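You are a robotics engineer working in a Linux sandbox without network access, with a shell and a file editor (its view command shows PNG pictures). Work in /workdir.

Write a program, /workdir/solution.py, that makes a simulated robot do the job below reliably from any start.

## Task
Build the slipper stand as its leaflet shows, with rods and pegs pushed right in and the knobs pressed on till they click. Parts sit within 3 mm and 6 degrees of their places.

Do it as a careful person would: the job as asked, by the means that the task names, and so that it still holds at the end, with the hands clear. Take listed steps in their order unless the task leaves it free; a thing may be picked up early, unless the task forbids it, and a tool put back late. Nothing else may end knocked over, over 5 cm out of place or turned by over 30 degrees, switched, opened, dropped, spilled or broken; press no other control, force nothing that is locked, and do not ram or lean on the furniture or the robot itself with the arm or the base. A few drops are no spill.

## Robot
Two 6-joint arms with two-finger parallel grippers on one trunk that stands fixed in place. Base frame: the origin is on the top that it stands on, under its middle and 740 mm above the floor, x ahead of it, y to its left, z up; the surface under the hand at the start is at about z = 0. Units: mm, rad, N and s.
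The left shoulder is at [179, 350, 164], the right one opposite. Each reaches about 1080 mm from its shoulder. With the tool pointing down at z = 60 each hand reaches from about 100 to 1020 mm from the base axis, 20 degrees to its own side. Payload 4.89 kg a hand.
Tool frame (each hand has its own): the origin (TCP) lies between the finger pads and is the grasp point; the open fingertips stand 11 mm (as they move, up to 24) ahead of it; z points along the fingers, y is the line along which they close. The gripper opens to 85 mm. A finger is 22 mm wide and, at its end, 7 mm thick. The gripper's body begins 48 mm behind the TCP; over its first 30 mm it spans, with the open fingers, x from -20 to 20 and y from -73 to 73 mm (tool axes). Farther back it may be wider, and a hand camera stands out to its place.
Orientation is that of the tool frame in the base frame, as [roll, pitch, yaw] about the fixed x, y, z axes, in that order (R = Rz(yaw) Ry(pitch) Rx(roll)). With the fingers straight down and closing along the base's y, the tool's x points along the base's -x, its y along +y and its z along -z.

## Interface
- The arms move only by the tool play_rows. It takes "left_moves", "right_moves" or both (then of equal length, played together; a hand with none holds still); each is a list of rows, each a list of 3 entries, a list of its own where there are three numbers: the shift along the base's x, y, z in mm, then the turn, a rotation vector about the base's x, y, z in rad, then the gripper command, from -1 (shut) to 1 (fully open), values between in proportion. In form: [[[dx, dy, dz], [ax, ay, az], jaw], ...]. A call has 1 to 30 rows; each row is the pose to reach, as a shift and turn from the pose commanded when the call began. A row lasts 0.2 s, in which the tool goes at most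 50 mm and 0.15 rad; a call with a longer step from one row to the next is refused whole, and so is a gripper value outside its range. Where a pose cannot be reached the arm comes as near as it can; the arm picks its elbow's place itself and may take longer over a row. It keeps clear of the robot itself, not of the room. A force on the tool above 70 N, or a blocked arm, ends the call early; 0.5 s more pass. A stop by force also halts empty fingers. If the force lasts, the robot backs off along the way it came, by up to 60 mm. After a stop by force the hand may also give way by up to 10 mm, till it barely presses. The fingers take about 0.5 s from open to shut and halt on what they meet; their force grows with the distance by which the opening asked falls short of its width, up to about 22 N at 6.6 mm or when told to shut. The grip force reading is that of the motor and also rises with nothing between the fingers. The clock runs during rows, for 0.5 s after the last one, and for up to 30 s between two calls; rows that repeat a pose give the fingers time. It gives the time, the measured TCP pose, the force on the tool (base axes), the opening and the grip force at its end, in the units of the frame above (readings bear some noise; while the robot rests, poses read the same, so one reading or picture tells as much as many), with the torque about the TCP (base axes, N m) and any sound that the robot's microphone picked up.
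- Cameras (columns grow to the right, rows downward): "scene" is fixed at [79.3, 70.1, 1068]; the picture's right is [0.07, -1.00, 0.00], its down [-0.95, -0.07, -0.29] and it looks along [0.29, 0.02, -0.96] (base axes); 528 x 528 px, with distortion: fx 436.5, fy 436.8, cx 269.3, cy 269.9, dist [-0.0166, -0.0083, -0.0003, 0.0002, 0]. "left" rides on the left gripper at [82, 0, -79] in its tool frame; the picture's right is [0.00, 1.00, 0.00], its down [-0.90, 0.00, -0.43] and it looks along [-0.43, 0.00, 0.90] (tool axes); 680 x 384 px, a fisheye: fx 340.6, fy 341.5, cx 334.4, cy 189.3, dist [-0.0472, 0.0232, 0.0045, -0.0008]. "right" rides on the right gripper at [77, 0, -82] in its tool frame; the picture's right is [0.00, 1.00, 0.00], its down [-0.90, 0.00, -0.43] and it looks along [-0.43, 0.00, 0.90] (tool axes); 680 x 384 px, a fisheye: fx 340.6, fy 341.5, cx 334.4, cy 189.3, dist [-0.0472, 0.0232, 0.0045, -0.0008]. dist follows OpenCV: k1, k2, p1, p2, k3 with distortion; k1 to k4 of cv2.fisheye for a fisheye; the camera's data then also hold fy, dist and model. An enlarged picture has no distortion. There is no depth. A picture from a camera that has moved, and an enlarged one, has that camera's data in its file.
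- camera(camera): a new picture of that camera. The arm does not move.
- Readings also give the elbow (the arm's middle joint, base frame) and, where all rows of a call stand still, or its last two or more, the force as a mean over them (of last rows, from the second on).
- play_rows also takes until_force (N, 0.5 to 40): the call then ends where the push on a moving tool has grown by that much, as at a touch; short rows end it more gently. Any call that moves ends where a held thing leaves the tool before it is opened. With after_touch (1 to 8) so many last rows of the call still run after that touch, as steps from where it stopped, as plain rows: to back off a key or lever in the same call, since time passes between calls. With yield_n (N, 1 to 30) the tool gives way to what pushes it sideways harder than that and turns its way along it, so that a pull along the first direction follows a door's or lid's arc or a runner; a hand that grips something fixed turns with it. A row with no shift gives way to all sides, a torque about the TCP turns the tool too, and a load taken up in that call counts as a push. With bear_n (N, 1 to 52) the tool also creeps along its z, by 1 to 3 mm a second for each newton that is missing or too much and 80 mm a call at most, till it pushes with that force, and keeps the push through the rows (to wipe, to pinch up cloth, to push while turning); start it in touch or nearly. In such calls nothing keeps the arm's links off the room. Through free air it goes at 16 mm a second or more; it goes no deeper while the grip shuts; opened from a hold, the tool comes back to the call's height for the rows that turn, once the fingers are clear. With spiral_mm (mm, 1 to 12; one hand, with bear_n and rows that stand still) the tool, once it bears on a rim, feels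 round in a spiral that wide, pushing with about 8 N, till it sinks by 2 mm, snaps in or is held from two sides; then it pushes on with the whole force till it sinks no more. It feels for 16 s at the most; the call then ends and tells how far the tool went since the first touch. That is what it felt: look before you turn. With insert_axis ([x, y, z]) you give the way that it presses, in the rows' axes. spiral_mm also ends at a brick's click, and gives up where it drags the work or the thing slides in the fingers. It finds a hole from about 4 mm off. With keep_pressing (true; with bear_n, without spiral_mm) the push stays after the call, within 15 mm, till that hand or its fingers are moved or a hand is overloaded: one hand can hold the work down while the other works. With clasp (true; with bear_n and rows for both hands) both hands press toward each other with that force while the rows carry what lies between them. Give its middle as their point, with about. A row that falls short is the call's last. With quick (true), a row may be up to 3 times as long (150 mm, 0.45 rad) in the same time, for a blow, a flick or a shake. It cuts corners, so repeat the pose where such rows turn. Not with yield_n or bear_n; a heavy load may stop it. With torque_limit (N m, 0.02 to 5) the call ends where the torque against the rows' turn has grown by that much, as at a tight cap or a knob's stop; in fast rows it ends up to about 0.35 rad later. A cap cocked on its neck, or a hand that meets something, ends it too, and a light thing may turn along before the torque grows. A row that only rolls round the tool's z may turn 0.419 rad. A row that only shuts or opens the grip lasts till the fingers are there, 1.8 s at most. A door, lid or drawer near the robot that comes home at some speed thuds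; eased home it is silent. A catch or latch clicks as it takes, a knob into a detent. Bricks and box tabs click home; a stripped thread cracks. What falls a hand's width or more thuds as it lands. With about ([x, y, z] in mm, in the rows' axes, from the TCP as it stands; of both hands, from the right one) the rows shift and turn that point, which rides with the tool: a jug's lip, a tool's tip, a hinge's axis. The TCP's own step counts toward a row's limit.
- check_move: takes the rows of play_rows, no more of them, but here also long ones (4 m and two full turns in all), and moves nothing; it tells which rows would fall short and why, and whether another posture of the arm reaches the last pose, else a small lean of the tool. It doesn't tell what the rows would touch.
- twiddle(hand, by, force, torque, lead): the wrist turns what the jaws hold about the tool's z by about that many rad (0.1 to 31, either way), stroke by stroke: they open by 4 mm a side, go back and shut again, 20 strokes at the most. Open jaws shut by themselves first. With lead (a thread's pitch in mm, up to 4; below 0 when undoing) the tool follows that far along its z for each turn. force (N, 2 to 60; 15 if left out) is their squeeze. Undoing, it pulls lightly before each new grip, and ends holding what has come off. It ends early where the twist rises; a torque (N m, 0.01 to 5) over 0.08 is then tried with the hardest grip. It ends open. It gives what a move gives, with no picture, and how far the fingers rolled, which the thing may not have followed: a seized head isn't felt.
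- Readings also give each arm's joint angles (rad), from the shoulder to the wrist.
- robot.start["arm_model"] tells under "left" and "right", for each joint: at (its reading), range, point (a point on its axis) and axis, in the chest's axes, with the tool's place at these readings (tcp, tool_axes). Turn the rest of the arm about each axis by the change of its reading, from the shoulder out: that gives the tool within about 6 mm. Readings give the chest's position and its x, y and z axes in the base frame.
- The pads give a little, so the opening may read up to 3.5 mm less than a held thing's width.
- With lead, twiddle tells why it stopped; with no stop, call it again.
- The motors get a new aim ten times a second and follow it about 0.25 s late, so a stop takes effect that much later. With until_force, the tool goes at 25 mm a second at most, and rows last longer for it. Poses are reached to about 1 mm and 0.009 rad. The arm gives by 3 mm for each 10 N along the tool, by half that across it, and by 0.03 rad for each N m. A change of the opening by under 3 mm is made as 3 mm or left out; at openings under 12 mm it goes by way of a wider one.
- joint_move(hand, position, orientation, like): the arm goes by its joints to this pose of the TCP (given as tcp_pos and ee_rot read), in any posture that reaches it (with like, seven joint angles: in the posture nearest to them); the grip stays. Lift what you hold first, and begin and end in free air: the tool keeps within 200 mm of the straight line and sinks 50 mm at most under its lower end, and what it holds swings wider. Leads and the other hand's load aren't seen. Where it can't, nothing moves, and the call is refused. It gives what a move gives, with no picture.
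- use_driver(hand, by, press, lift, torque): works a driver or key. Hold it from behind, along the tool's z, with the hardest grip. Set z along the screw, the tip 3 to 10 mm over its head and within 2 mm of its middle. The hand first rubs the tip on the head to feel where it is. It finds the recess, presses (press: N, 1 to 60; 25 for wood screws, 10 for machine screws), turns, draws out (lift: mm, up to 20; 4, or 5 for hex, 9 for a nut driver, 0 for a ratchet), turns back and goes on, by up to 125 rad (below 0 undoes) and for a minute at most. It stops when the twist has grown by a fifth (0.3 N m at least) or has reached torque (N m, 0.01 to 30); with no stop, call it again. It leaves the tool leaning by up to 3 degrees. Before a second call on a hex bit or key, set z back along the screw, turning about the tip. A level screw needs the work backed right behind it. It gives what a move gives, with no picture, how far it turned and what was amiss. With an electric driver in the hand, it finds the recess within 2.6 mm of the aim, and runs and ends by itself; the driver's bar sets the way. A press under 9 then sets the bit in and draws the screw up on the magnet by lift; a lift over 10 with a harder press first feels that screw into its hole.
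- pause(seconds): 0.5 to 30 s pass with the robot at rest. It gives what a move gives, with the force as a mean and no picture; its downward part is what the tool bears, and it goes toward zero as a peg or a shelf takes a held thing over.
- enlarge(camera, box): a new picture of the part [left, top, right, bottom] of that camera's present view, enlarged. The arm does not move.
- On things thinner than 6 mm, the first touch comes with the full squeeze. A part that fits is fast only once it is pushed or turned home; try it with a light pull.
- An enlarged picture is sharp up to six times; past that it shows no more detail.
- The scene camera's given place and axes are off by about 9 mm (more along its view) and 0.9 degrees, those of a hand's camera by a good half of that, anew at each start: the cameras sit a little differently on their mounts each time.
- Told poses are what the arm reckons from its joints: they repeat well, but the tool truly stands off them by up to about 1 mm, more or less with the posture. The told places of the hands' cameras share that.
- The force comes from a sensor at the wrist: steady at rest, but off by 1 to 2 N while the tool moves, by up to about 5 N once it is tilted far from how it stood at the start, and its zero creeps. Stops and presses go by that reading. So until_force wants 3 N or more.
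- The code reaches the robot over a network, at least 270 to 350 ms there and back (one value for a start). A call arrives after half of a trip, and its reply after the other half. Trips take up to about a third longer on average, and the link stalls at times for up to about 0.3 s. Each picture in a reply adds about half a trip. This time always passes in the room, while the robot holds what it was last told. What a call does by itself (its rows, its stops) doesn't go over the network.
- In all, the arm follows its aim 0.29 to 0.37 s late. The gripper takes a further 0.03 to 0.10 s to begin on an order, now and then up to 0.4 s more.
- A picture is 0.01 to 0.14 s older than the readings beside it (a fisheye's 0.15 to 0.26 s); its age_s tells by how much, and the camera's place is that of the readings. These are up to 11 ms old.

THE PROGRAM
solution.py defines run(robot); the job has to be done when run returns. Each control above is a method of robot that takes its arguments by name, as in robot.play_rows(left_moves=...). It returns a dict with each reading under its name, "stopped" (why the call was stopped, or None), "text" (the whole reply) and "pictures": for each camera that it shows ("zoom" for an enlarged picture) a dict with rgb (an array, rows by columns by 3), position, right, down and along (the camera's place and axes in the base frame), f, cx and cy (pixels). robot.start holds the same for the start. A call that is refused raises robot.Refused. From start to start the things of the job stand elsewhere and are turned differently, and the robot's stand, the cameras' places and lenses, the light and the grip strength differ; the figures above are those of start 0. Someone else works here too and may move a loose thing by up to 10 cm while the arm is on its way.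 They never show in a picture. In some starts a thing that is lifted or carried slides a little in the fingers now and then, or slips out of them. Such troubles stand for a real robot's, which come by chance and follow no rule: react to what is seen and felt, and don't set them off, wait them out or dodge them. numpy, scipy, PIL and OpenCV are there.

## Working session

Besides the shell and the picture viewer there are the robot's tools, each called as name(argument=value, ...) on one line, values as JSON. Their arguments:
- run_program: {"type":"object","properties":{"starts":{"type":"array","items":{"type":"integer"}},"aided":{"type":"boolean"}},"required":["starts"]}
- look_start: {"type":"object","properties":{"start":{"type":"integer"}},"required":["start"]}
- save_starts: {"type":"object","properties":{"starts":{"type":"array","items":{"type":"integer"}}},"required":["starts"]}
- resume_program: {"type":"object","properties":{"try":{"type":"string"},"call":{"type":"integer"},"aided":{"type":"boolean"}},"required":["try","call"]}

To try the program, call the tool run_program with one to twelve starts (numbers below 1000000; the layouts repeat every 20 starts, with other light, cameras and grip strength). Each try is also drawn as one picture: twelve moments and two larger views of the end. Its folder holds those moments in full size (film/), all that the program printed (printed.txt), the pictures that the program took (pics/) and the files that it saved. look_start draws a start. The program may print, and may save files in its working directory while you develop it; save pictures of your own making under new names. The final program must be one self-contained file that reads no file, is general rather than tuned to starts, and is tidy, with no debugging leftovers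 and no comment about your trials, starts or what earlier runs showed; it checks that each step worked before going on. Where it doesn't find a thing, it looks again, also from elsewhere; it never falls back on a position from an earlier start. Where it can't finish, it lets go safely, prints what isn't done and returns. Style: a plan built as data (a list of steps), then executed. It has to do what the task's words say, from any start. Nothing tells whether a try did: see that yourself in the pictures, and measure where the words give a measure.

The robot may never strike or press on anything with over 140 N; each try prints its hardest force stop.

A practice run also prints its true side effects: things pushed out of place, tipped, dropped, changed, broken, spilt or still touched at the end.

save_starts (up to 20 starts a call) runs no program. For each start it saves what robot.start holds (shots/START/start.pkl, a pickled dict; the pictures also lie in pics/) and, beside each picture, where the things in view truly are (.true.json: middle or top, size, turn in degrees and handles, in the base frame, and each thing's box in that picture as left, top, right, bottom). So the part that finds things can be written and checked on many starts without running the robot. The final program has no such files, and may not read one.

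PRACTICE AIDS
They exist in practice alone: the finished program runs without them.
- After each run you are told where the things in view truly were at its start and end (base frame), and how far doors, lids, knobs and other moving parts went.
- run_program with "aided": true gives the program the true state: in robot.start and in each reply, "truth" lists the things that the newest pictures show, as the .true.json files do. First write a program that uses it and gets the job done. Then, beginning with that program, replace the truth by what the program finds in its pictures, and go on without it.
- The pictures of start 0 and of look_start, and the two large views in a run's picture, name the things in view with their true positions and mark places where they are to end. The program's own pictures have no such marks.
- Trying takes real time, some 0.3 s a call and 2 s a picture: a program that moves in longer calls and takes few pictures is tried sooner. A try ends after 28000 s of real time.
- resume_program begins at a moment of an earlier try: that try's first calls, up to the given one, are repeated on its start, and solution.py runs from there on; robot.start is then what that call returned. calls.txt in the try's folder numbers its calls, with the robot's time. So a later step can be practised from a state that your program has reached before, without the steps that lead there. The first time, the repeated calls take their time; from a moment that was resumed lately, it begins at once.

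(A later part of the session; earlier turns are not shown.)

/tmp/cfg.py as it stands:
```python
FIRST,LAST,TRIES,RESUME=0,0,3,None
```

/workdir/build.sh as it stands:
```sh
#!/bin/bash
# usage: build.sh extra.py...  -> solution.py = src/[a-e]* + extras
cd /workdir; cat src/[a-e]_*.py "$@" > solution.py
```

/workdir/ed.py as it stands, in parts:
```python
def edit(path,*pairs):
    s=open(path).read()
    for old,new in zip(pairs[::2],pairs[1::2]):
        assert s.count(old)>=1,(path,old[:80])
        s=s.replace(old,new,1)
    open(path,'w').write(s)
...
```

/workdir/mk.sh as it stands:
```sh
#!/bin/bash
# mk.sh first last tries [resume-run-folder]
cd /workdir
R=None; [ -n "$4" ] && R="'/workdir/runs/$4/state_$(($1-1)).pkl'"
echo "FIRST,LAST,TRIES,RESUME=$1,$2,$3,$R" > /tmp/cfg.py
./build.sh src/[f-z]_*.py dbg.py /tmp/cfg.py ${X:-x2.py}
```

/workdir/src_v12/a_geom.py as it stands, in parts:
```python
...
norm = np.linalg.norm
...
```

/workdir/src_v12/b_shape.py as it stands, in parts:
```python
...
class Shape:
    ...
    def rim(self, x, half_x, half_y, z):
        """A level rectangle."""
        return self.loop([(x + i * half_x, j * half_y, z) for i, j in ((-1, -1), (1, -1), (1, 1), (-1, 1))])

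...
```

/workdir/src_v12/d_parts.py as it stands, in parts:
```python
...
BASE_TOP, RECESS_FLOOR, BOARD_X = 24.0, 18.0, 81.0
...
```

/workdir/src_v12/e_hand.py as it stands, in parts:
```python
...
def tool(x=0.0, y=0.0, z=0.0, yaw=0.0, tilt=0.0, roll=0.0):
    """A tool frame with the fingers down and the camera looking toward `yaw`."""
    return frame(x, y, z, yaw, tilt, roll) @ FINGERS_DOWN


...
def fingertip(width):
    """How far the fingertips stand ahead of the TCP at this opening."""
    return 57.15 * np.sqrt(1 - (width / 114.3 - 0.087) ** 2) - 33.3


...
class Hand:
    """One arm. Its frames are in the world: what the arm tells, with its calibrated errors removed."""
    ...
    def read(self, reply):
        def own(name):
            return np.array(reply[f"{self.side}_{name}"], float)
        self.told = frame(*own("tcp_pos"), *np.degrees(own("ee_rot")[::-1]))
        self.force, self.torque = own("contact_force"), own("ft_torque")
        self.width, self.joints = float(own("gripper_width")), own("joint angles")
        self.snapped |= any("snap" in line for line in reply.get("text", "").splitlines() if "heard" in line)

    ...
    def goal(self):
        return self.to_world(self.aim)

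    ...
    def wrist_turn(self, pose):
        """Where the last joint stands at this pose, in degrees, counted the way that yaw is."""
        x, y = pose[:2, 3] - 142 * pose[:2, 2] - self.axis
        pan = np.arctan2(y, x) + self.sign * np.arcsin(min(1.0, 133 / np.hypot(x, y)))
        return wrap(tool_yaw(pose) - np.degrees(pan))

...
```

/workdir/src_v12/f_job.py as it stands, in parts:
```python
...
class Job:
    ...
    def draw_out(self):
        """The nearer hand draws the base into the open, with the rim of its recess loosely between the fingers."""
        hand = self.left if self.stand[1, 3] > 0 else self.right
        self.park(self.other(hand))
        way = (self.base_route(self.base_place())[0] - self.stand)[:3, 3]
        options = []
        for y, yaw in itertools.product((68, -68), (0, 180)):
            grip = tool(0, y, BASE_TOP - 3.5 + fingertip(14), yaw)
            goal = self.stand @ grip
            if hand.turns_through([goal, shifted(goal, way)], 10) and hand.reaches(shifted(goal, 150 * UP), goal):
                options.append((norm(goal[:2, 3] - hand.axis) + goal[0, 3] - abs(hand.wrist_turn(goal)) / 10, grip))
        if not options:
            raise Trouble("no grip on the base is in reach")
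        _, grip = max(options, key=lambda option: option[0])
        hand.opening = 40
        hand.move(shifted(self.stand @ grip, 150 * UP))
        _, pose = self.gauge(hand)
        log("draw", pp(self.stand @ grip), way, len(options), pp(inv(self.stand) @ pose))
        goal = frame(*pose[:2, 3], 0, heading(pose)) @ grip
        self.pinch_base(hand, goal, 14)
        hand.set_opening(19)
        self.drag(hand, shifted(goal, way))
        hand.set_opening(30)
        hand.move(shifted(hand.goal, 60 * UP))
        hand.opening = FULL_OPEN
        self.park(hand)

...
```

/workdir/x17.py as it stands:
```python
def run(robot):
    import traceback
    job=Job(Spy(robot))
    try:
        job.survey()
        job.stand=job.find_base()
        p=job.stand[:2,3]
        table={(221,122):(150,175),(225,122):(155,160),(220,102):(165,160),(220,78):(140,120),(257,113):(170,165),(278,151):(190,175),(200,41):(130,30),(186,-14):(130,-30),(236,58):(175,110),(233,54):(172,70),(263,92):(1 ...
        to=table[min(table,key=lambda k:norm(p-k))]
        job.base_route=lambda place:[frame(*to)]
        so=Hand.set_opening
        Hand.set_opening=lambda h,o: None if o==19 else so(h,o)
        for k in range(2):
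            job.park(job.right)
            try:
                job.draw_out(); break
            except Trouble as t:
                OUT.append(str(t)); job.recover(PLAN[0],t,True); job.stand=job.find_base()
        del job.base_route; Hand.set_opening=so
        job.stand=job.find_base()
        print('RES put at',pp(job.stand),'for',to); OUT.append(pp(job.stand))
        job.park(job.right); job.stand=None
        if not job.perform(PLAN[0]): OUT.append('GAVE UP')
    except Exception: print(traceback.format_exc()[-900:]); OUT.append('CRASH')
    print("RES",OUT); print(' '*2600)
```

```bash
cd /workdir && python - <<'E'
from ed import *
edit(J,'''        options = []
        for y, yaw in itertools.product((68, -68), (0, 180)):
            grip = tool(0, y, BASE_TOP - 3.5 + fingertip(14), yaw)
''','''        corner, options = np.copysign(47, way @ self.stand[:3, 0]), []
        for x, y, yaw in itertools.product((corner, 0), (68, -68), (0, 180)):
            grip = tool(x, y, BASE_TOP - 3.5 + fingertip(14), yaw)
''','''                options.append((norm(goal[:2, 3] - hand.axis) + goal[0, 3] - abs(hand.wrist_turn(goal)) / 10, grip))
''','''                ease = norm(goal[:2, 3] - hand.axis) + goal[0, 3] - abs(hand.wrist_turn(goal)) / 10
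                options.append(((abs(x), ease), grip))
''','''"""The nearer hand draws the base into the open, with the rim of its recess loosely between the fingers."""''',
'''"""The nearer hand draws the base into the open, with the rim of its recess loosely between the fingers.

        They go to the recess's leading corner, from where they cannot slide along the rim."""''')
E
grep -n "def draw_out" -A34 src/f_job.py; cat x2.py
```

```text
310:    def draw_out(self):
311-        """The nearer hand draws the base into the open, with the rim of its recess loosely between the fingers.
312-
313-        They go to the recess's leading corner, from where they cannot slide along the rim."""
314-        hand = self.left if self.stand[1, 3] > 0 else self.right
315-        self.park(self.other(hand))
316-        way = (self.base_route(self.base_place())[0] - self.stand)[:3, 3]
317-        corner, options = np.copysign(47, way @ self.stand[:3, 0]), []
318-        for x, y, yaw in itertools.product((corner, 0), (68, -68), (0, 180)):
319-            grip = tool(x, y, BASE_TOP - 3.5 + fingertip(14), yaw)
320-            goal = self.stand @ grip
321-            if hand.turns_through([goal, shifted(goal, way)], 10) and hand.reaches(shifted(goal, 150 * UP), goal):
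322-                ease = norm(goal[:2, 3] - hand.axis) + goal[0, 3] - abs(hand.wrist_turn(goal)) / 10
323-                options.append(((abs(x), ease), grip))
324-        if not options:
325-            raise Trouble("no grip on the base is in reach")
326-        _, grip = max(options, key=lambda option: option[0])
327-        hand.opening = 40
328-        hand.move(shifted(self.stand @ grip, 150 * UP))
329-        _, pose = self.gauge(hand)
330-        log("draw", pp(self.stand @ grip), way, len(options), pp(inv(self.stand) @ pose))
331-        goal = frame(*pose[:2, 3], 0, heading(pose)) @ grip
332-        self.pinch_base(hand, goal, 14)
333-        hand.set_opening(19)
334-        self.drag(hand, shifted(goal, way))
335-        hand.set_opening(30)
336-        hand.move(shifted(hand.goal, 60 * UP))
337-        hand.opening = FULL_OPEN
338-        self.park(hand)
339-
340-    def base_grip(self, hand, route):
341-        """A pinch on the wall between a slot and the base's end, and as much of the route as the arm then follows."""
342-        for count in range(len(route), 0, -1):
343-            poses, options = [self.stand] + route[:count], []
344-            for end, yaw in itertools.product((1, -1), (90, -90)):
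def run(robot):
    import traceback
    job=Job(Spy(robot)) if not RESUME else load_state(Spy(robot),RESUME)
    try:
        for i,step in enumerate(PLAN):
            if i<FIRST or i>LAST: continue
            if not job.perform(step): OUT.append('GAVE UP'); break
            save_state(job,str(i))
    except Exception: print(traceback.format_exc()[-900:]); OUT.append('CRASH')
    print(' '*2600); print(OUT)
```

```bash
cd /workdir && python - <<'E'
s=open('x17.py').read()
s=s.replace("        so=Hand.set_opening\n","        so=Hand.set_opening; cs=np.copysign; np.copysign=lambda a,b:0.0\n")
s=s.replace("del job.base_route; Hand.set_opening=so","del job.base_route; Hand.set_opening=so; np.copysign=cs")
open('x17.py','w').write(s)
E
X=x17.py ./mk.sh 0 0 3; cat g.sh; for n in $(seq 0 19); do python - <<E
import json,glob
for t in json.load(open('shots/$n/pics/000_scene.true.json'))['things']:
    if t['name']=='slipper stand base': print($n,t['centre'],t['yaw'])
E
done
```

```text
#!/bin/bash
# g.sh run [extra pattern]
grep -E "TROUBLE|===|bear_n|TOUCH|heard|STATE|Error|^[a-z]${2:+|$2}" /workdir/runs/$1*/printed.txt | grep -vE '^(found|width|cal|label|pivot|slid)' | cut -c1-${W:-200}
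0 [355.0, 124.0, 12.0] -25.0
1 [236.0, 58.0, 12.0] -25.0
2 [200.0, 41.0, 12.0] 100.0
3 [260.0, 59.0, 12.0] -166.0
4 [307.0, -22.0, 12.0] -56.0
5 [220.0, 78.0, 12.0] -74.0
6 [220.0, 102.0, 12.0] 12.0
7 [276.0, 97.0, 12.0] 156.0
8 [263.0, 92.0, 12.0] 21.0
9 [225.0, 122.0, 12.0] -42.0
10 [364.0, 156.0, 12.0] -84.0
11 [233.0, 54.0, 12.0] -134.0
12 [242.0, -7.0, 12.0] -43.0
13 [296.0, 48.0, 12.0] -94.0
14 [186.0, -14.0, 12.0] -102.0
15 [257.0, 113.0, 12.0] -99.0
16 [221.0, 122.0, 12.0] 84.0
17 [272.0, -2.0, 12.0] 12.0
18 [305.0, 118.0, 12.0] -118.0
19 [278.0, 151.0, 12.0] 149.0
```

run_program(starts=[9,16,6,5,15,19,7,8,14,2])

```text
start 9: the program ran to its end; ended at 191 s after 110 calls; force stops 0; side effects: none; picture: runs/088_start9/film.png
truly, at the start (base frame, mm): slipper stand base middle [225.0, 122.0, 12.0], turned -42.0 degrees; heel plate middle [342.0, 364.0, 20.0], turned -91.0 degrees; cross rail middle [314.0, -206.0, 20.0], turned -91.0 degrees; slipper sign middle [384.0, -147.0, 22.0], turned -91.0 degrees; side board middle [339.0, 536.0, 86.0], turned -91.0 degrees; brass rod middle [203.0, -207.0, 22.0], turned -1.0 degrees; locking peg middle [217.0, 345.0, 22.0], turned 180.0 degrees; side board middle [338.0, 476.0, 86.0], turned -91.0 degrees; brass rod middle [248.0, -207.0, 22.0], turned -1.0 degrees; locking peg middle [383.0, -287.0, 22.0], turned -172.0 degrees; rod knob middle [220.0, 508.0, 22.0], turned 0.0 degrees; rod knob middle [219.0, 438.0, 22.0], turned 0.0 degrees; slipper stand leaflet middle [521.0, 107.0, 133.0], turned -91.0 degrees; board tray middle [303.0, 424.0, 11.0], turned -91.0 degrees; rod tray middle [296.0, -206.0, 10.0], turned -91.0 degrees
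truly, at the end (base frame, mm): slipper stand base middle [310.0, 107.0, 12.0], turned -92.0 degrees; heel plate middle [342.0, 364.0, 20.0], turned -91.0 degrees; cross rail middle [314.0, -206.0, 20.0], turned -91.0 degrees; slipper sign middle [384.0, -147.0, 22.0], turned -91.0 degrees; side board middle [339.0, 536.0, 86.0], turned -91.0 degrees; brass rod middle [203.0, -207.0, 22.0], turned -1.0 degrees; locking peg middle [217.0, 345.0, 22.0], turned 180.0 degrees; side board middle [338.0, 476.0, 86.0], turned -91.0 degrees; brass rod middle [248.0, -207.0, 22.0], turned -1.0 degrees; locking peg middle [383.0, -287.0, 22.0], turned -172.0 degrees; rod knob middle [220.0, 508.0, 22.0], turned 0.0 degrees; rod knob middle [219.0, 438.0, 22.0], turned 0.0 degrees; slipper stand leaflet middle [521.0, 107.0, 133.0], turned -91.0 degrees; rod tray middle [296.0, -206.0, 10.0], turned -91.0 degrees; board tray middle [303.0, 424.0, 11.0], turned -91.0 degrees

start 16: the program ran to its end; ended at 418 s after 240 calls; force stops 0; side effects: none; picture: runs/088_start16/film.png
truly, at the start (base frame, mm): slipper stand base middle [221.0, 122.0, 12.0], turned 84.0 degrees; heel plate middle [361.0, 371.0, 20.0], turned -88.0 degrees; cross rail middle [363.0, -199.0, 20.0], turned -88.0 degrees; slipper sign middle [431.0, -136.0, 22.0], turned -88.0 degrees; side board middle [349.0, 543.0, 86.0], turned -88.0 degrees; brass rod middle [253.0, -206.0, 22.0], turned 2.0 degrees; locking peg middle [237.0, 346.0, 22.0], turned -177.0 degrees; side board middle [352.0, 483.0, 86.0], turned -88.0 degrees; brass rod middle [298.0, -204.0, 22.0], turned 2.0 degrees; locking peg middle [436.0, -276.0, 22.0], turned -169.0 degrees; rod knob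 middle [231.0, 509.0, 22.0], turned 3.0 degrees; rod knob middle [234.0, 439.0, 22.0], turned 3.0 degrees; board tray middle [319.0, 430.0, 11.0], turned -88.0 degrees; slipper stand leaflet middle [554.0, 124.0, 133.0], turned -88.0 degrees; rod tray middle [345.0, -200.0, 10.0], turned -88.0 degrees
truly, at the end (base frame, mm): slipper stand base middle [345.0, 123.0, 12.0], turned -88.0 degrees; heel plate middle [361.0, 371.0, 20.0], turned -88.0 degrees; cross rail middle [363.0, -199.0, 20.0], turned -88.0 degrees; slipper sign middle [431.0, -136.0, 22.0], turned -88.0 degrees; side board middle [349.0, 543.0, 86.0], turned -88.0 degrees; brass rod middle [253.0, -206.0, 22.0], turned 2.0 degrees; locking peg middle [237.0, 346.0, 22.0], turned -177.0 degrees; side board middle [352.0, 483.0, 86.0], turned -88.0 degrees; brass rod middle [298.0, -204.0, 22.0], turned 2.0 degrees; locking peg middle [436.0, -276.0, 22.0], turned -169.0 degrees; rod knob middle [231.0, 509.0, 22.0], turned 3.0 degrees; rod knob middle [234.0, 439.0, 22.0], turned 3.0 degrees; slipper stand leaflet middle [554.0, 124.0, 133.0], turned -88.0 degrees; rod tray middle [345.0, -200.0, 10.0], turned -88.0 degrees; board tray middle [319.0, 430.0, 11.0], turned -88.0 degrees

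start 6: the program ran to its end; ended at 216 s after 130 calls; force stops 0; side effects: none; picture: runs/088_start6/film.png
truly, at the start (base frame, mm): slipper stand base middle [220.0, 102.0, 12.0], turned 12.0 degrees; heel plate middle [402.0, 344.0, 20.0], turned -92.0 degrees; cross rail middle [355.0, -225.0, 20.0], turned -92.0 degrees; slipper sign middle [427.0, -168.0, 22.0], turned -92.0 degrees; side board middle [404.0, 516.0, 86.0], turned -93.0 degrees; brass rod middle [244.0, -222.0, 22.0], turned -2.0 degrees; locking peg middle [276.0, 329.0, 22.0], turned 178.0 degrees; side board middle [401.0, 456.0, 86.0], turned -92.0 degrees; brass rod middle [289.0, -224.0, 22.0], turned -2.0 degrees; locking peg middle [421.0, -307.0, 22.0], turned -174.0 degrees; rod knob middle [284.0, 492.0, 22.0], turned -2.0 degrees; rod knob middle [281.0, 422.0, 22.0], turned -2.0 degrees; rod tray middle [337.0, -224.0, 10.0], turned -92.0 degrees; slipper stand leaflet middle [572.0, 81.0, 133.0], turned -92.0 degrees; board tray middle [364.0, 406.0, 11.0], turned -93.0 degrees
truly, at the end (base frame, mm): slipper stand base middle [364.0, 84.0, 12.0], turned -93.0 degrees; heel plate middle [402.0, 344.0, 20.0], turned -92.0 degrees; cross rail middle [355.0, -225.0, 20.0], turned -92.0 degrees; slipper sign middle [427.0, -168.0, 22.0], turned -92.0 degrees; side board middle [404.0, 516.0, 86.0], turned -93.0 degrees; brass rod middle [244.0, -222.0, 22.0], turned -2.0 degrees; locking peg middle [276.0, 329.0, 22.0], turned 178.0 degrees; side board middle [401.0, 456.0, 86.0], turned -92.0 degrees; brass rod middle [289.0, -224.0, 22.0], turned -2.0 degrees; locking peg middle [421.0, -307.0, 22.0], turned -174.0 degrees; rod knob middle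 [284.0, 492.0, 22.0], turned -2.0 degrees; rod knob middle [281.0, 422.0, 22.0], turned -2.0 degrees; slipper stand leaflet middle [572.0, 81.0, 133.0], turned -92.0 degrees; rod tray middle [337.0, -224.0, 10.0], turned -92.0 degrees; board tray middle [364.0, 406.0, 11.0], turned -93.0 degrees

start 5: the program ran to its end; ended at 242 s after 134 calls; force stops 0; side effects: none; picture: runs/088_start5/film.png
truly, at the start (base frame, mm): slipper stand base middle [220.0, 78.0, 12.0], turned -74.0 degrees; heel plate middle [381.0, 322.0, 20.0], turned -93.0 degrees; cross rail middle [340.0, -333.0, 19.0], turned -92.0 degrees; slipper sign middle [398.0, -190.0, 22.0], turned -93.0 degrees; side board middle [387.0, 494.0, 86.0], turned -94.0 degrees; brass rod middle [214.0, -241.0, 22.0], turned -3.0 degrees; locking peg middle [255.0, 310.0, 22.0], turned 177.0 degrees; side board middle [383.0, 435.0, 86.0], turned -93.0 degrees; brass rod middle [259.0, -243.0, 22.0], turned -3.0 degrees; locking peg middle [390.0, -329.0, 22.0], turned -175.0 degrees; rod knob middle [266.0, 472.0, 22.0], turned -3.0 degrees; rod knob middle [262.0, 403.0, 22.0], turned -3.0 degrees; slipper stand leaflet middle [547.0, 57.0, 133.0], turned -93.0 degrees; board tray middle [345.0, 385.0, 11.0], turned -94.0 degrees; rod tray middle [307.0, -244.0, 10.0], turned -93.0 degrees
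truly, at the end (base frame, mm): slipper stand base middle [333.0, 70.0, 12.0], turned -93.0 degrees; heel plate middle [381.0, 322.0, 20.0], turned -93.0 degrees; cross rail middle [340.0, -333.0, 19.0], turned -92.0 degrees; slipper sign middle [398.0, -190.0, 22.0], turned -93.0 degrees; side board middle [387.0, 494.0, 86.0], turned -94.0 degrees; brass rod middle [214.0, -241.0, 22.0], turned -3.0 degrees; locking peg middle [255.0, 310.0, 22.0], turned 177.0 degrees; side board middle [383.0, 435.0, 86.0], turned -93.0 degrees; brass rod middle [259.0, -243.0, 22.0], turned -3.0 degrees; locking peg middle [390.0, -329.0, 22.0], turned -175.0 degrees; rod knob middle [266.0, 472.0, 22.0], turned -3.0 degrees; rod knob middle [262.0, 403.0, 22.0], turned -3.0 degrees; slipper stand leaflet middle [547.0, 57.0, 133.0], turned -93.0 degrees; rod tray middle [307.0, -244.0, 10.0], turned -93.0 degrees; board tray middle [345.0, 385.0, 11.0], turned -94.0 degrees

start 15: the program ran to its end; ended at 203 s after 117 calls; force stops 0; side effects: none; picture: runs/088_start15/film.png
truly, at the start (base frame, mm): slipper stand base middle [257.0, 113.0, 12.0], turned -99.0 degrees; heel plate middle [392.0, 375.0, 20.0], turned -92.0 degrees; cross rail middle [353.0, -195.0, 20.0], turned -92.0 degrees; slipper sign middle [425.0, -137.0, 22.0], turned -92.0 degrees; side board middle [392.0, 547.0, 86.0], turned -92.0 degrees; brass rod middle [243.0, -194.0, 22.0], turned -2.0 degrees; locking peg middle [266.0, 358.0, 22.0], turned 179.0 degrees; side board middle [390.0, 487.0, 86.0], turned -92.0 degrees; brass rod middle [288.0, -195.0, 22.0], turned -2.0 degrees; locking peg middle [421.0, -277.0, 22.0], turned -173.0 degrees; rod knob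 middle [272.0, 521.0, 22.0], turned -1.0 degrees; rod knob middle [270.0, 451.0, 22.0], turned -1.0 degrees; slipper stand leaflet middle [566.0, 114.0, 133.0], turned -92.0 degrees; rod tray middle [335.0, -194.0, 10.0], turned -92.0 degrees; board tray middle [353.0, 436.0, 11.0], turned -92.0 degrees
truly, at the end (base frame, mm): slipper stand base middle [348.0, 117.0, 12.0], turned -91.0 degrees; heel plate middle [392.0, 375.0, 20.0], turned -92.0 degrees; cross rail middle [353.0, -195.0, 20.0], turned -92.0 degrees; slipper sign middle [425.0, -137.0, 22.0], turned -92.0 degrees; side board middle [392.0, 547.0, 86.0], turned -92.0 degrees; brass rod middle [243.0, -194.0, 22.0], turned -2.0 degrees; locking peg middle [266.0, 358.0, 22.0], turned 179.0 degrees; side board middle [390.0, 487.0, 86.0], turned -92.0 degrees; brass rod middle [288.0, -195.0, 22.0], turned -2.0 degrees; locking peg middle [421.0, -277.0, 22.0], turned -173.0 degrees; rod knob middle [272.0, 521.0, 22.0], turned -1.0 degrees; rod knob middle [270.0, 451.0, 22.0], turned -1.0 degrees; slipper stand leaflet middle [566.0, 114.0, 133.0], turned -92.0 degrees; rod tray middle [335.0, -194.0, 10.0], turned -92.0 degrees; board tray middle [353.0, 436.0, 11.0], turned -92.0 degrees

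start 19: the program ran to its end; ended at 257 s after 146 calls; force stops 1, the hardest at 70 N; side effects: none; picture: runs/088_start19/film.png
truly, at the start (base frame, mm): slipper stand base middle [278.0, 151.0, 12.0], turned 149.0 degrees; heel plate middle [370.0, 377.0, 20.0], turned -91.0 degrees; cross rail middle [334.0, -192.0, 20.0], turned -91.0 degrees; slipper sign middle [405.0, -134.0, 22.0], turned -91.0 degrees; side board middle [369.0, 549.0, 86.0], turned -91.0 degrees; brass rod middle [223.0, -192.0, 22.0], turned -1.0 degrees; side board middle [367.0, 489.0, 86.0], turned -91.0 degrees; brass rod middle [268.0, -193.0, 22.0], turned -1.0 degrees; locking peg middle [402.0, -274.0, 22.0], turned -173.0 degrees; rod knob middle [249.0, 523.0, 22.0], turned -1.0 degrees; rod knob middle [247.0, 453.0, 22.0], turned -1.0 degrees; board tray middle [331.0, 438.0, 11.0], turned -91.0 degrees; slipper stand leaflet middle [545.0, 118.0, 133.0], turned -91.0 degrees; rod tray middle [316.0, -192.0, 10.0], turned -91.0 degrees
truly, at the end (base frame, mm): slipper stand base middle [334.0, 121.0, 12.0], turned -88.0 degrees; heel plate middle [370.0, 377.0, 20.0], turned -91.0 degrees; cross rail middle [334.0, -192.0, 20.0], turned -91.0 degrees; slipper sign middle [405.0, -134.0, 22.0], turned -91.0 degrees; side board middle [369.0, 549.0, 86.0], turned -91.0 degrees; brass rod middle [223.0, -192.0, 22.0], turned -1.0 degrees; locking peg middle [244.0, 360.0, 22.0], turned 179.0 degrees; side board middle [367.0, 489.0, 86.0], turned -91.0 degrees; brass rod middle [268.0, -193.0, 22.0], turned -1.0 degrees; locking peg middle [402.0, -274.0, 22.0], turned -173.0 degrees; rod knob middle [249.0, 523.0, 22.0], turned -1.0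 degrees; rod knob middle [247.0, 453.0, 22.0], turned -1.0 degrees; slipper stand leaflet middle [545.0, 118.0, 133.0], turned -91.0 degrees; rod tray middle [316.0, -192.0, 10.0], turned -91.0 degrees; board tray middle [331.0, 438.0, 11.0], turned -91.0 degrees

start 7: the program ran to its end; ended at 218 s after 121 calls; force stops 0; side effects: none; picture: runs/088_start7/film.png
truly, at the start (base frame, mm): slipper stand base middle [276.0, 97.0, 12.0], turned 156.0 degrees; heel plate middle [378.0, 348.0, 20.0], turned -89.0 degrees; cross rail middle [366.0, -223.0, 20.0], turned -89.0 degrees; slipper sign middle [435.0, -162.0, 22.0], turned -89.0 degrees; side board middle [370.0, 519.0, 86.0], turned -89.0 degrees; brass rod middle [256.0, -227.0, 22.0], turned 1.0 degrees; locking peg middle [253.0, 325.0, 22.0], turned -178.0 degrees; side board middle [371.0, 459.0, 86.0], turned -89.0 degrees; brass rod middle [301.0, -226.0, 22.0], turned 1.0 degrees; locking peg middle [438.0, -301.0, 22.0], turned -171.0 degrees; rod knob middle [251.0, 488.0, 22.0], turned 1.0 degrees; rod knob middle [253.0, 418.0, 22.0], turned 1.0 degrees; slipper stand leaflet middle [564.0, 96.0, 133.0], turned -89.0 degrees; rod tray middle [348.0, -223.0, 10.0], turned -89.0 degrees; board tray middle [337.0, 407.0, 11.0], turned -89.0 degrees
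truly, at the end (base frame, mm): slipper stand base middle [362.0, 91.0, 12.0], turned -88.0 degrees; heel plate middle [378.0, 348.0, 20.0], turned -89.0 degrees; cross rail middle [366.0, -223.0, 20.0], turned -89.0 degrees; slipper sign middle [435.0, -162.0, 22.0], turned -89.0 degrees; side board middle [370.0, 519.0, 86.0], turned -89.0 degrees; brass rod middle [256.0, -227.0, 22.0], turned 1.0 degrees; locking peg middle [253.0, 325.0, 22.0], turned -178.0 degrees; side board middle [371.0, 459.0, 86.0], turned -89.0 degrees; brass rod middle [301.0, -226.0, 22.0], turned 1.0 degrees; locking peg middle [438.0, -301.0, 22.0], turned -171.0 degrees; rod knob middle [251.0, 488.0, 22.0], turned 1.0 degrees; rod knob middle [253.0, 418.0, 22.0], turned 1.0 degrees; slipper stand leaflet middle [564.0, 96.0, 133.0], turned -89.0 degrees; rod tray middle [348.0, -223.0, 10.0], turned -89.0 degrees; board tray middle [337.0, 407.0, 11.0], turned -89.0 degrees

start 8: the program ran to its end; ended at 221 s after 131 calls; force stops 0; side effects: none; picture: runs/088_start8/film.png
truly, at the start (base frame, mm): slipper stand base middle [263.0, 92.0, 12.0], turned 21.0 degrees; heel plate middle [453.0, 352.0, 20.0], turned -95.0 degrees; cross rail middle [378.0, -214.0, 20.0], turned -95.0 degrees; slipper sign middle [453.0, -161.0, 22.0], turned -95.0 degrees; side board middle [464.0, 523.0, 86.0], turned -95.0 degrees; brass rod middle [268.0, -206.0, 22.0], turned -5.0 degrees; locking peg middle [327.0, 343.0, 22.0], turned 175.0 degrees; side board middle [459.0, 463.0, 86.0], turned -95.0 degrees; brass rod middle [313.0, -210.0, 22.0], turned -5.0 degrees; locking peg middle [440.0, -300.0, 22.0], turned -177.0 degrees; rod knob middle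 [343.0, 505.0, 22.0], turned -5.0 degrees; rod knob middle [336.0, 435.0, 22.0], turned -5.0 degrees; slipper stand leaflet middle [611.0, 81.0, 133.0], turned -95.0 degrees; rod tray middle [360.0, -212.0, 10.0], turned -95.0 degrees; board tray middle [419.0, 415.0, 11.0], turned -95.0 degrees
truly, at the end (base frame, mm): slipper stand base middle [395.0, 105.0, 12.0], turned -95.0 degrees; heel plate middle [453.0, 352.0, 20.0], turned -95.0 degrees; cross rail middle [378.0, -214.0, 20.0], turned -95.0 degrees; slipper sign middle [453.0, -161.0, 22.0], turned -95.0 degrees; side board middle [464.0, 523.0, 86.0], turned -95.0 degrees; brass rod middle [268.0, -206.0, 22.0], turned -5.0 degrees; locking peg middle [327.0, 343.0, 22.0], turned 175.0 degrees; side board middle [459.0, 463.0, 86.0], turned -95.0 degrees; brass rod middle [313.0, -210.0, 22.0], turned -5.0 degrees; locking peg middle [440.0, -300.0, 22.0], turned -177.0 degrees; rod knob middle [343.0, 505.0, 22.0], turned -5.0 degrees; rod knob middle [336.0, 435.0, 22.0], turned -5.0 degrees; slipper stand leaflet middle [611.0, 81.0, 133.0], turned -95.0 degrees; rod tray middle [360.0, -212.0, 10.0], turned -95.0 degrees; board tray middle [419.0, 415.0, 11.0], turned -95.0 degrees

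start 14: the program ran to its end; ended at 190 s after 113 calls; force stops 0; side effects: none; picture: runs/088_start14/film.png
truly, at the start (base frame, mm): slipper stand base middle [186.0, -14.0, 12.0], turned -102.0 degrees; heel plate middle [313.0, 254.0, 20.0], turned -90.0 degrees; cross rail middle [319.0, -295.0, 19.0], turned 90.0 degrees; slipper sign middle [361.0, -256.0, 22.0], turned -90.0 degrees; side board middle [307.0, 427.0, 86.0], turned -90.0 degrees; brass rod middle [180.0, -318.0, 22.0], turned 0.0 degrees; locking peg middle [188.0, 234.0, 22.0], turned -179.0 degrees; side board middle [307.0, 366.0, 86.0], turned -90.0 degrees; brass rod middle [225.0, -318.0, 22.0], turned 0.0 degrees; locking peg middle [361.0, -396.0, 22.0], turned -172.0 degrees; rod knob middle [188.0, 397.0, 22.0], turned 0.0 degrees; rod knob middle [188.0, 327.0, 22.0], turned 0.0 degrees; slipper stand leaflet middle [495.0, 0.0, 133.0], turned -90.0 degrees; rod tray middle [273.0, -316.0, 10.0], turned -90.0 degrees
truly, at the end (base frame, mm): slipper stand base middle [277.0, 2.0, 12.0], turned -83.0 degrees; heel plate middle [313.0, 254.0, 20.0], turned -90.0 degrees; cross rail middle [319.0, -295.0, 19.0], turned 90.0 degrees; slipper sign middle [361.0, -256.0, 22.0], turned -90.0 degrees; side board middle [307.0, 427.0, 86.0], turned -90.0 degrees; brass rod middle [180.0, -318.0, 22.0], turned 0.0 degrees; locking peg middle [188.0, 234.0, 22.0], turned -179.0 degrees; side board middle [307.0, 366.0, 86.0], turned -90.0 degrees; brass rod middle [225.0, -318.0, 22.0], turned 0.0 degrees; locking peg middle [361.0, -396.0, 22.0], turned -172.0 degrees; rod knob middle [188.0, 397.0, 22.0], turned 0.0 degrees; rod knob middle [188.0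, 327.0, 22.0], turned 0.0 degrees; slipper stand leaflet middle [495.0, 0.0, 133.0], turned -90.0 degrees; rod tray middle [273.0, -316.0, 10.0], turned -90.0 degrees; board tray middle [272.0, 315.0, 11.0], turned -90.0 degrees

start 2: the program ran to its end; ended at 232 s after 129 calls; force stops 0; side effects: none; picture: runs/088_start2/film.png
truly, at the start (base frame, mm): slipper stand base middle [200.0, 41.0, 12.0], turned 100.0 degrees; heel plate middle [459.0, 282.0, 20.0], turned -97.0 degrees; cross rail middle [371.0, -282.0, 20.0], turned -97.0 degrees; slipper sign middle [448.0, -230.0, 22.0], turned -97.0 degrees; side board middle [473.0, 453.0, 86.0], turned -97.0 degrees; brass rod middle [261.0, -272.0, 22.0], turned -7.0 degrees; locking peg middle [332.0, 276.0, 22.0], turned 174.0 degrees; side board middle [466.0, 393.0, 86.0], turned -97.0 degrees; brass rod middle [306.0, -277.0, 22.0], turned -7.0 degrees; locking peg middle [432.0, -370.0, 22.0], turned -178.0 degrees; rod knob middle [352.0, 438.0, 22.0], turned -6.0 degrees; rod knob middle [344.0, 368.0, 22.0], turned -6.0 degrees; slipper stand leaflet middle [610.0, 8.0, 133.0], turned -97.0 degrees; rod tray middle [353.0, -280.0, 10.0], turned -97.0 degrees; board tray middle [426.0, 346.0, 11.0], turned -97.0 degrees
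truly, at the end (base frame, mm): slipper stand base middle [396.0, 35.0, 12.0], turned -98.0 degrees; heel plate middle [459.0, 282.0, 20.0], turned -97.0 degrees; cross rail middle [371.0, -282.0, 20.0], turned -97.0 degrees; slipper sign middle [448.0, -230.0, 22.0], turned -97.0 degrees; side board middle [473.0, 453.0, 86.0], turned -97.0 degrees; brass rod middle [261.0, -272.0, 22.0], turned -7.0 degrees; locking peg middle [332.0, 276.0, 22.0], turned 174.0 degrees; side board middle [466.0, 393.0, 86.0], turned -97.0 degrees; brass rod middle [306.0, -277.0, 22.0], turned -7.0 degrees; locking peg middle [432.0, -370.0, 22.0], turned -178.0 degrees; rod knob middle [352.0, 438.0, 22.0], turned -6.0 degrees; rod knob middle [344.0, 368.0, 22.0], turned -6.0 degrees; slipper stand leaflet middle [610.0, 8.0, 133.0], turned -97.0 degrees; rod tray middle [353.0, -280.0, 10.0], turned -97.0 degrees; board tray middle [426.0, 346.0, 11.0], turned -97.0 degrees
```

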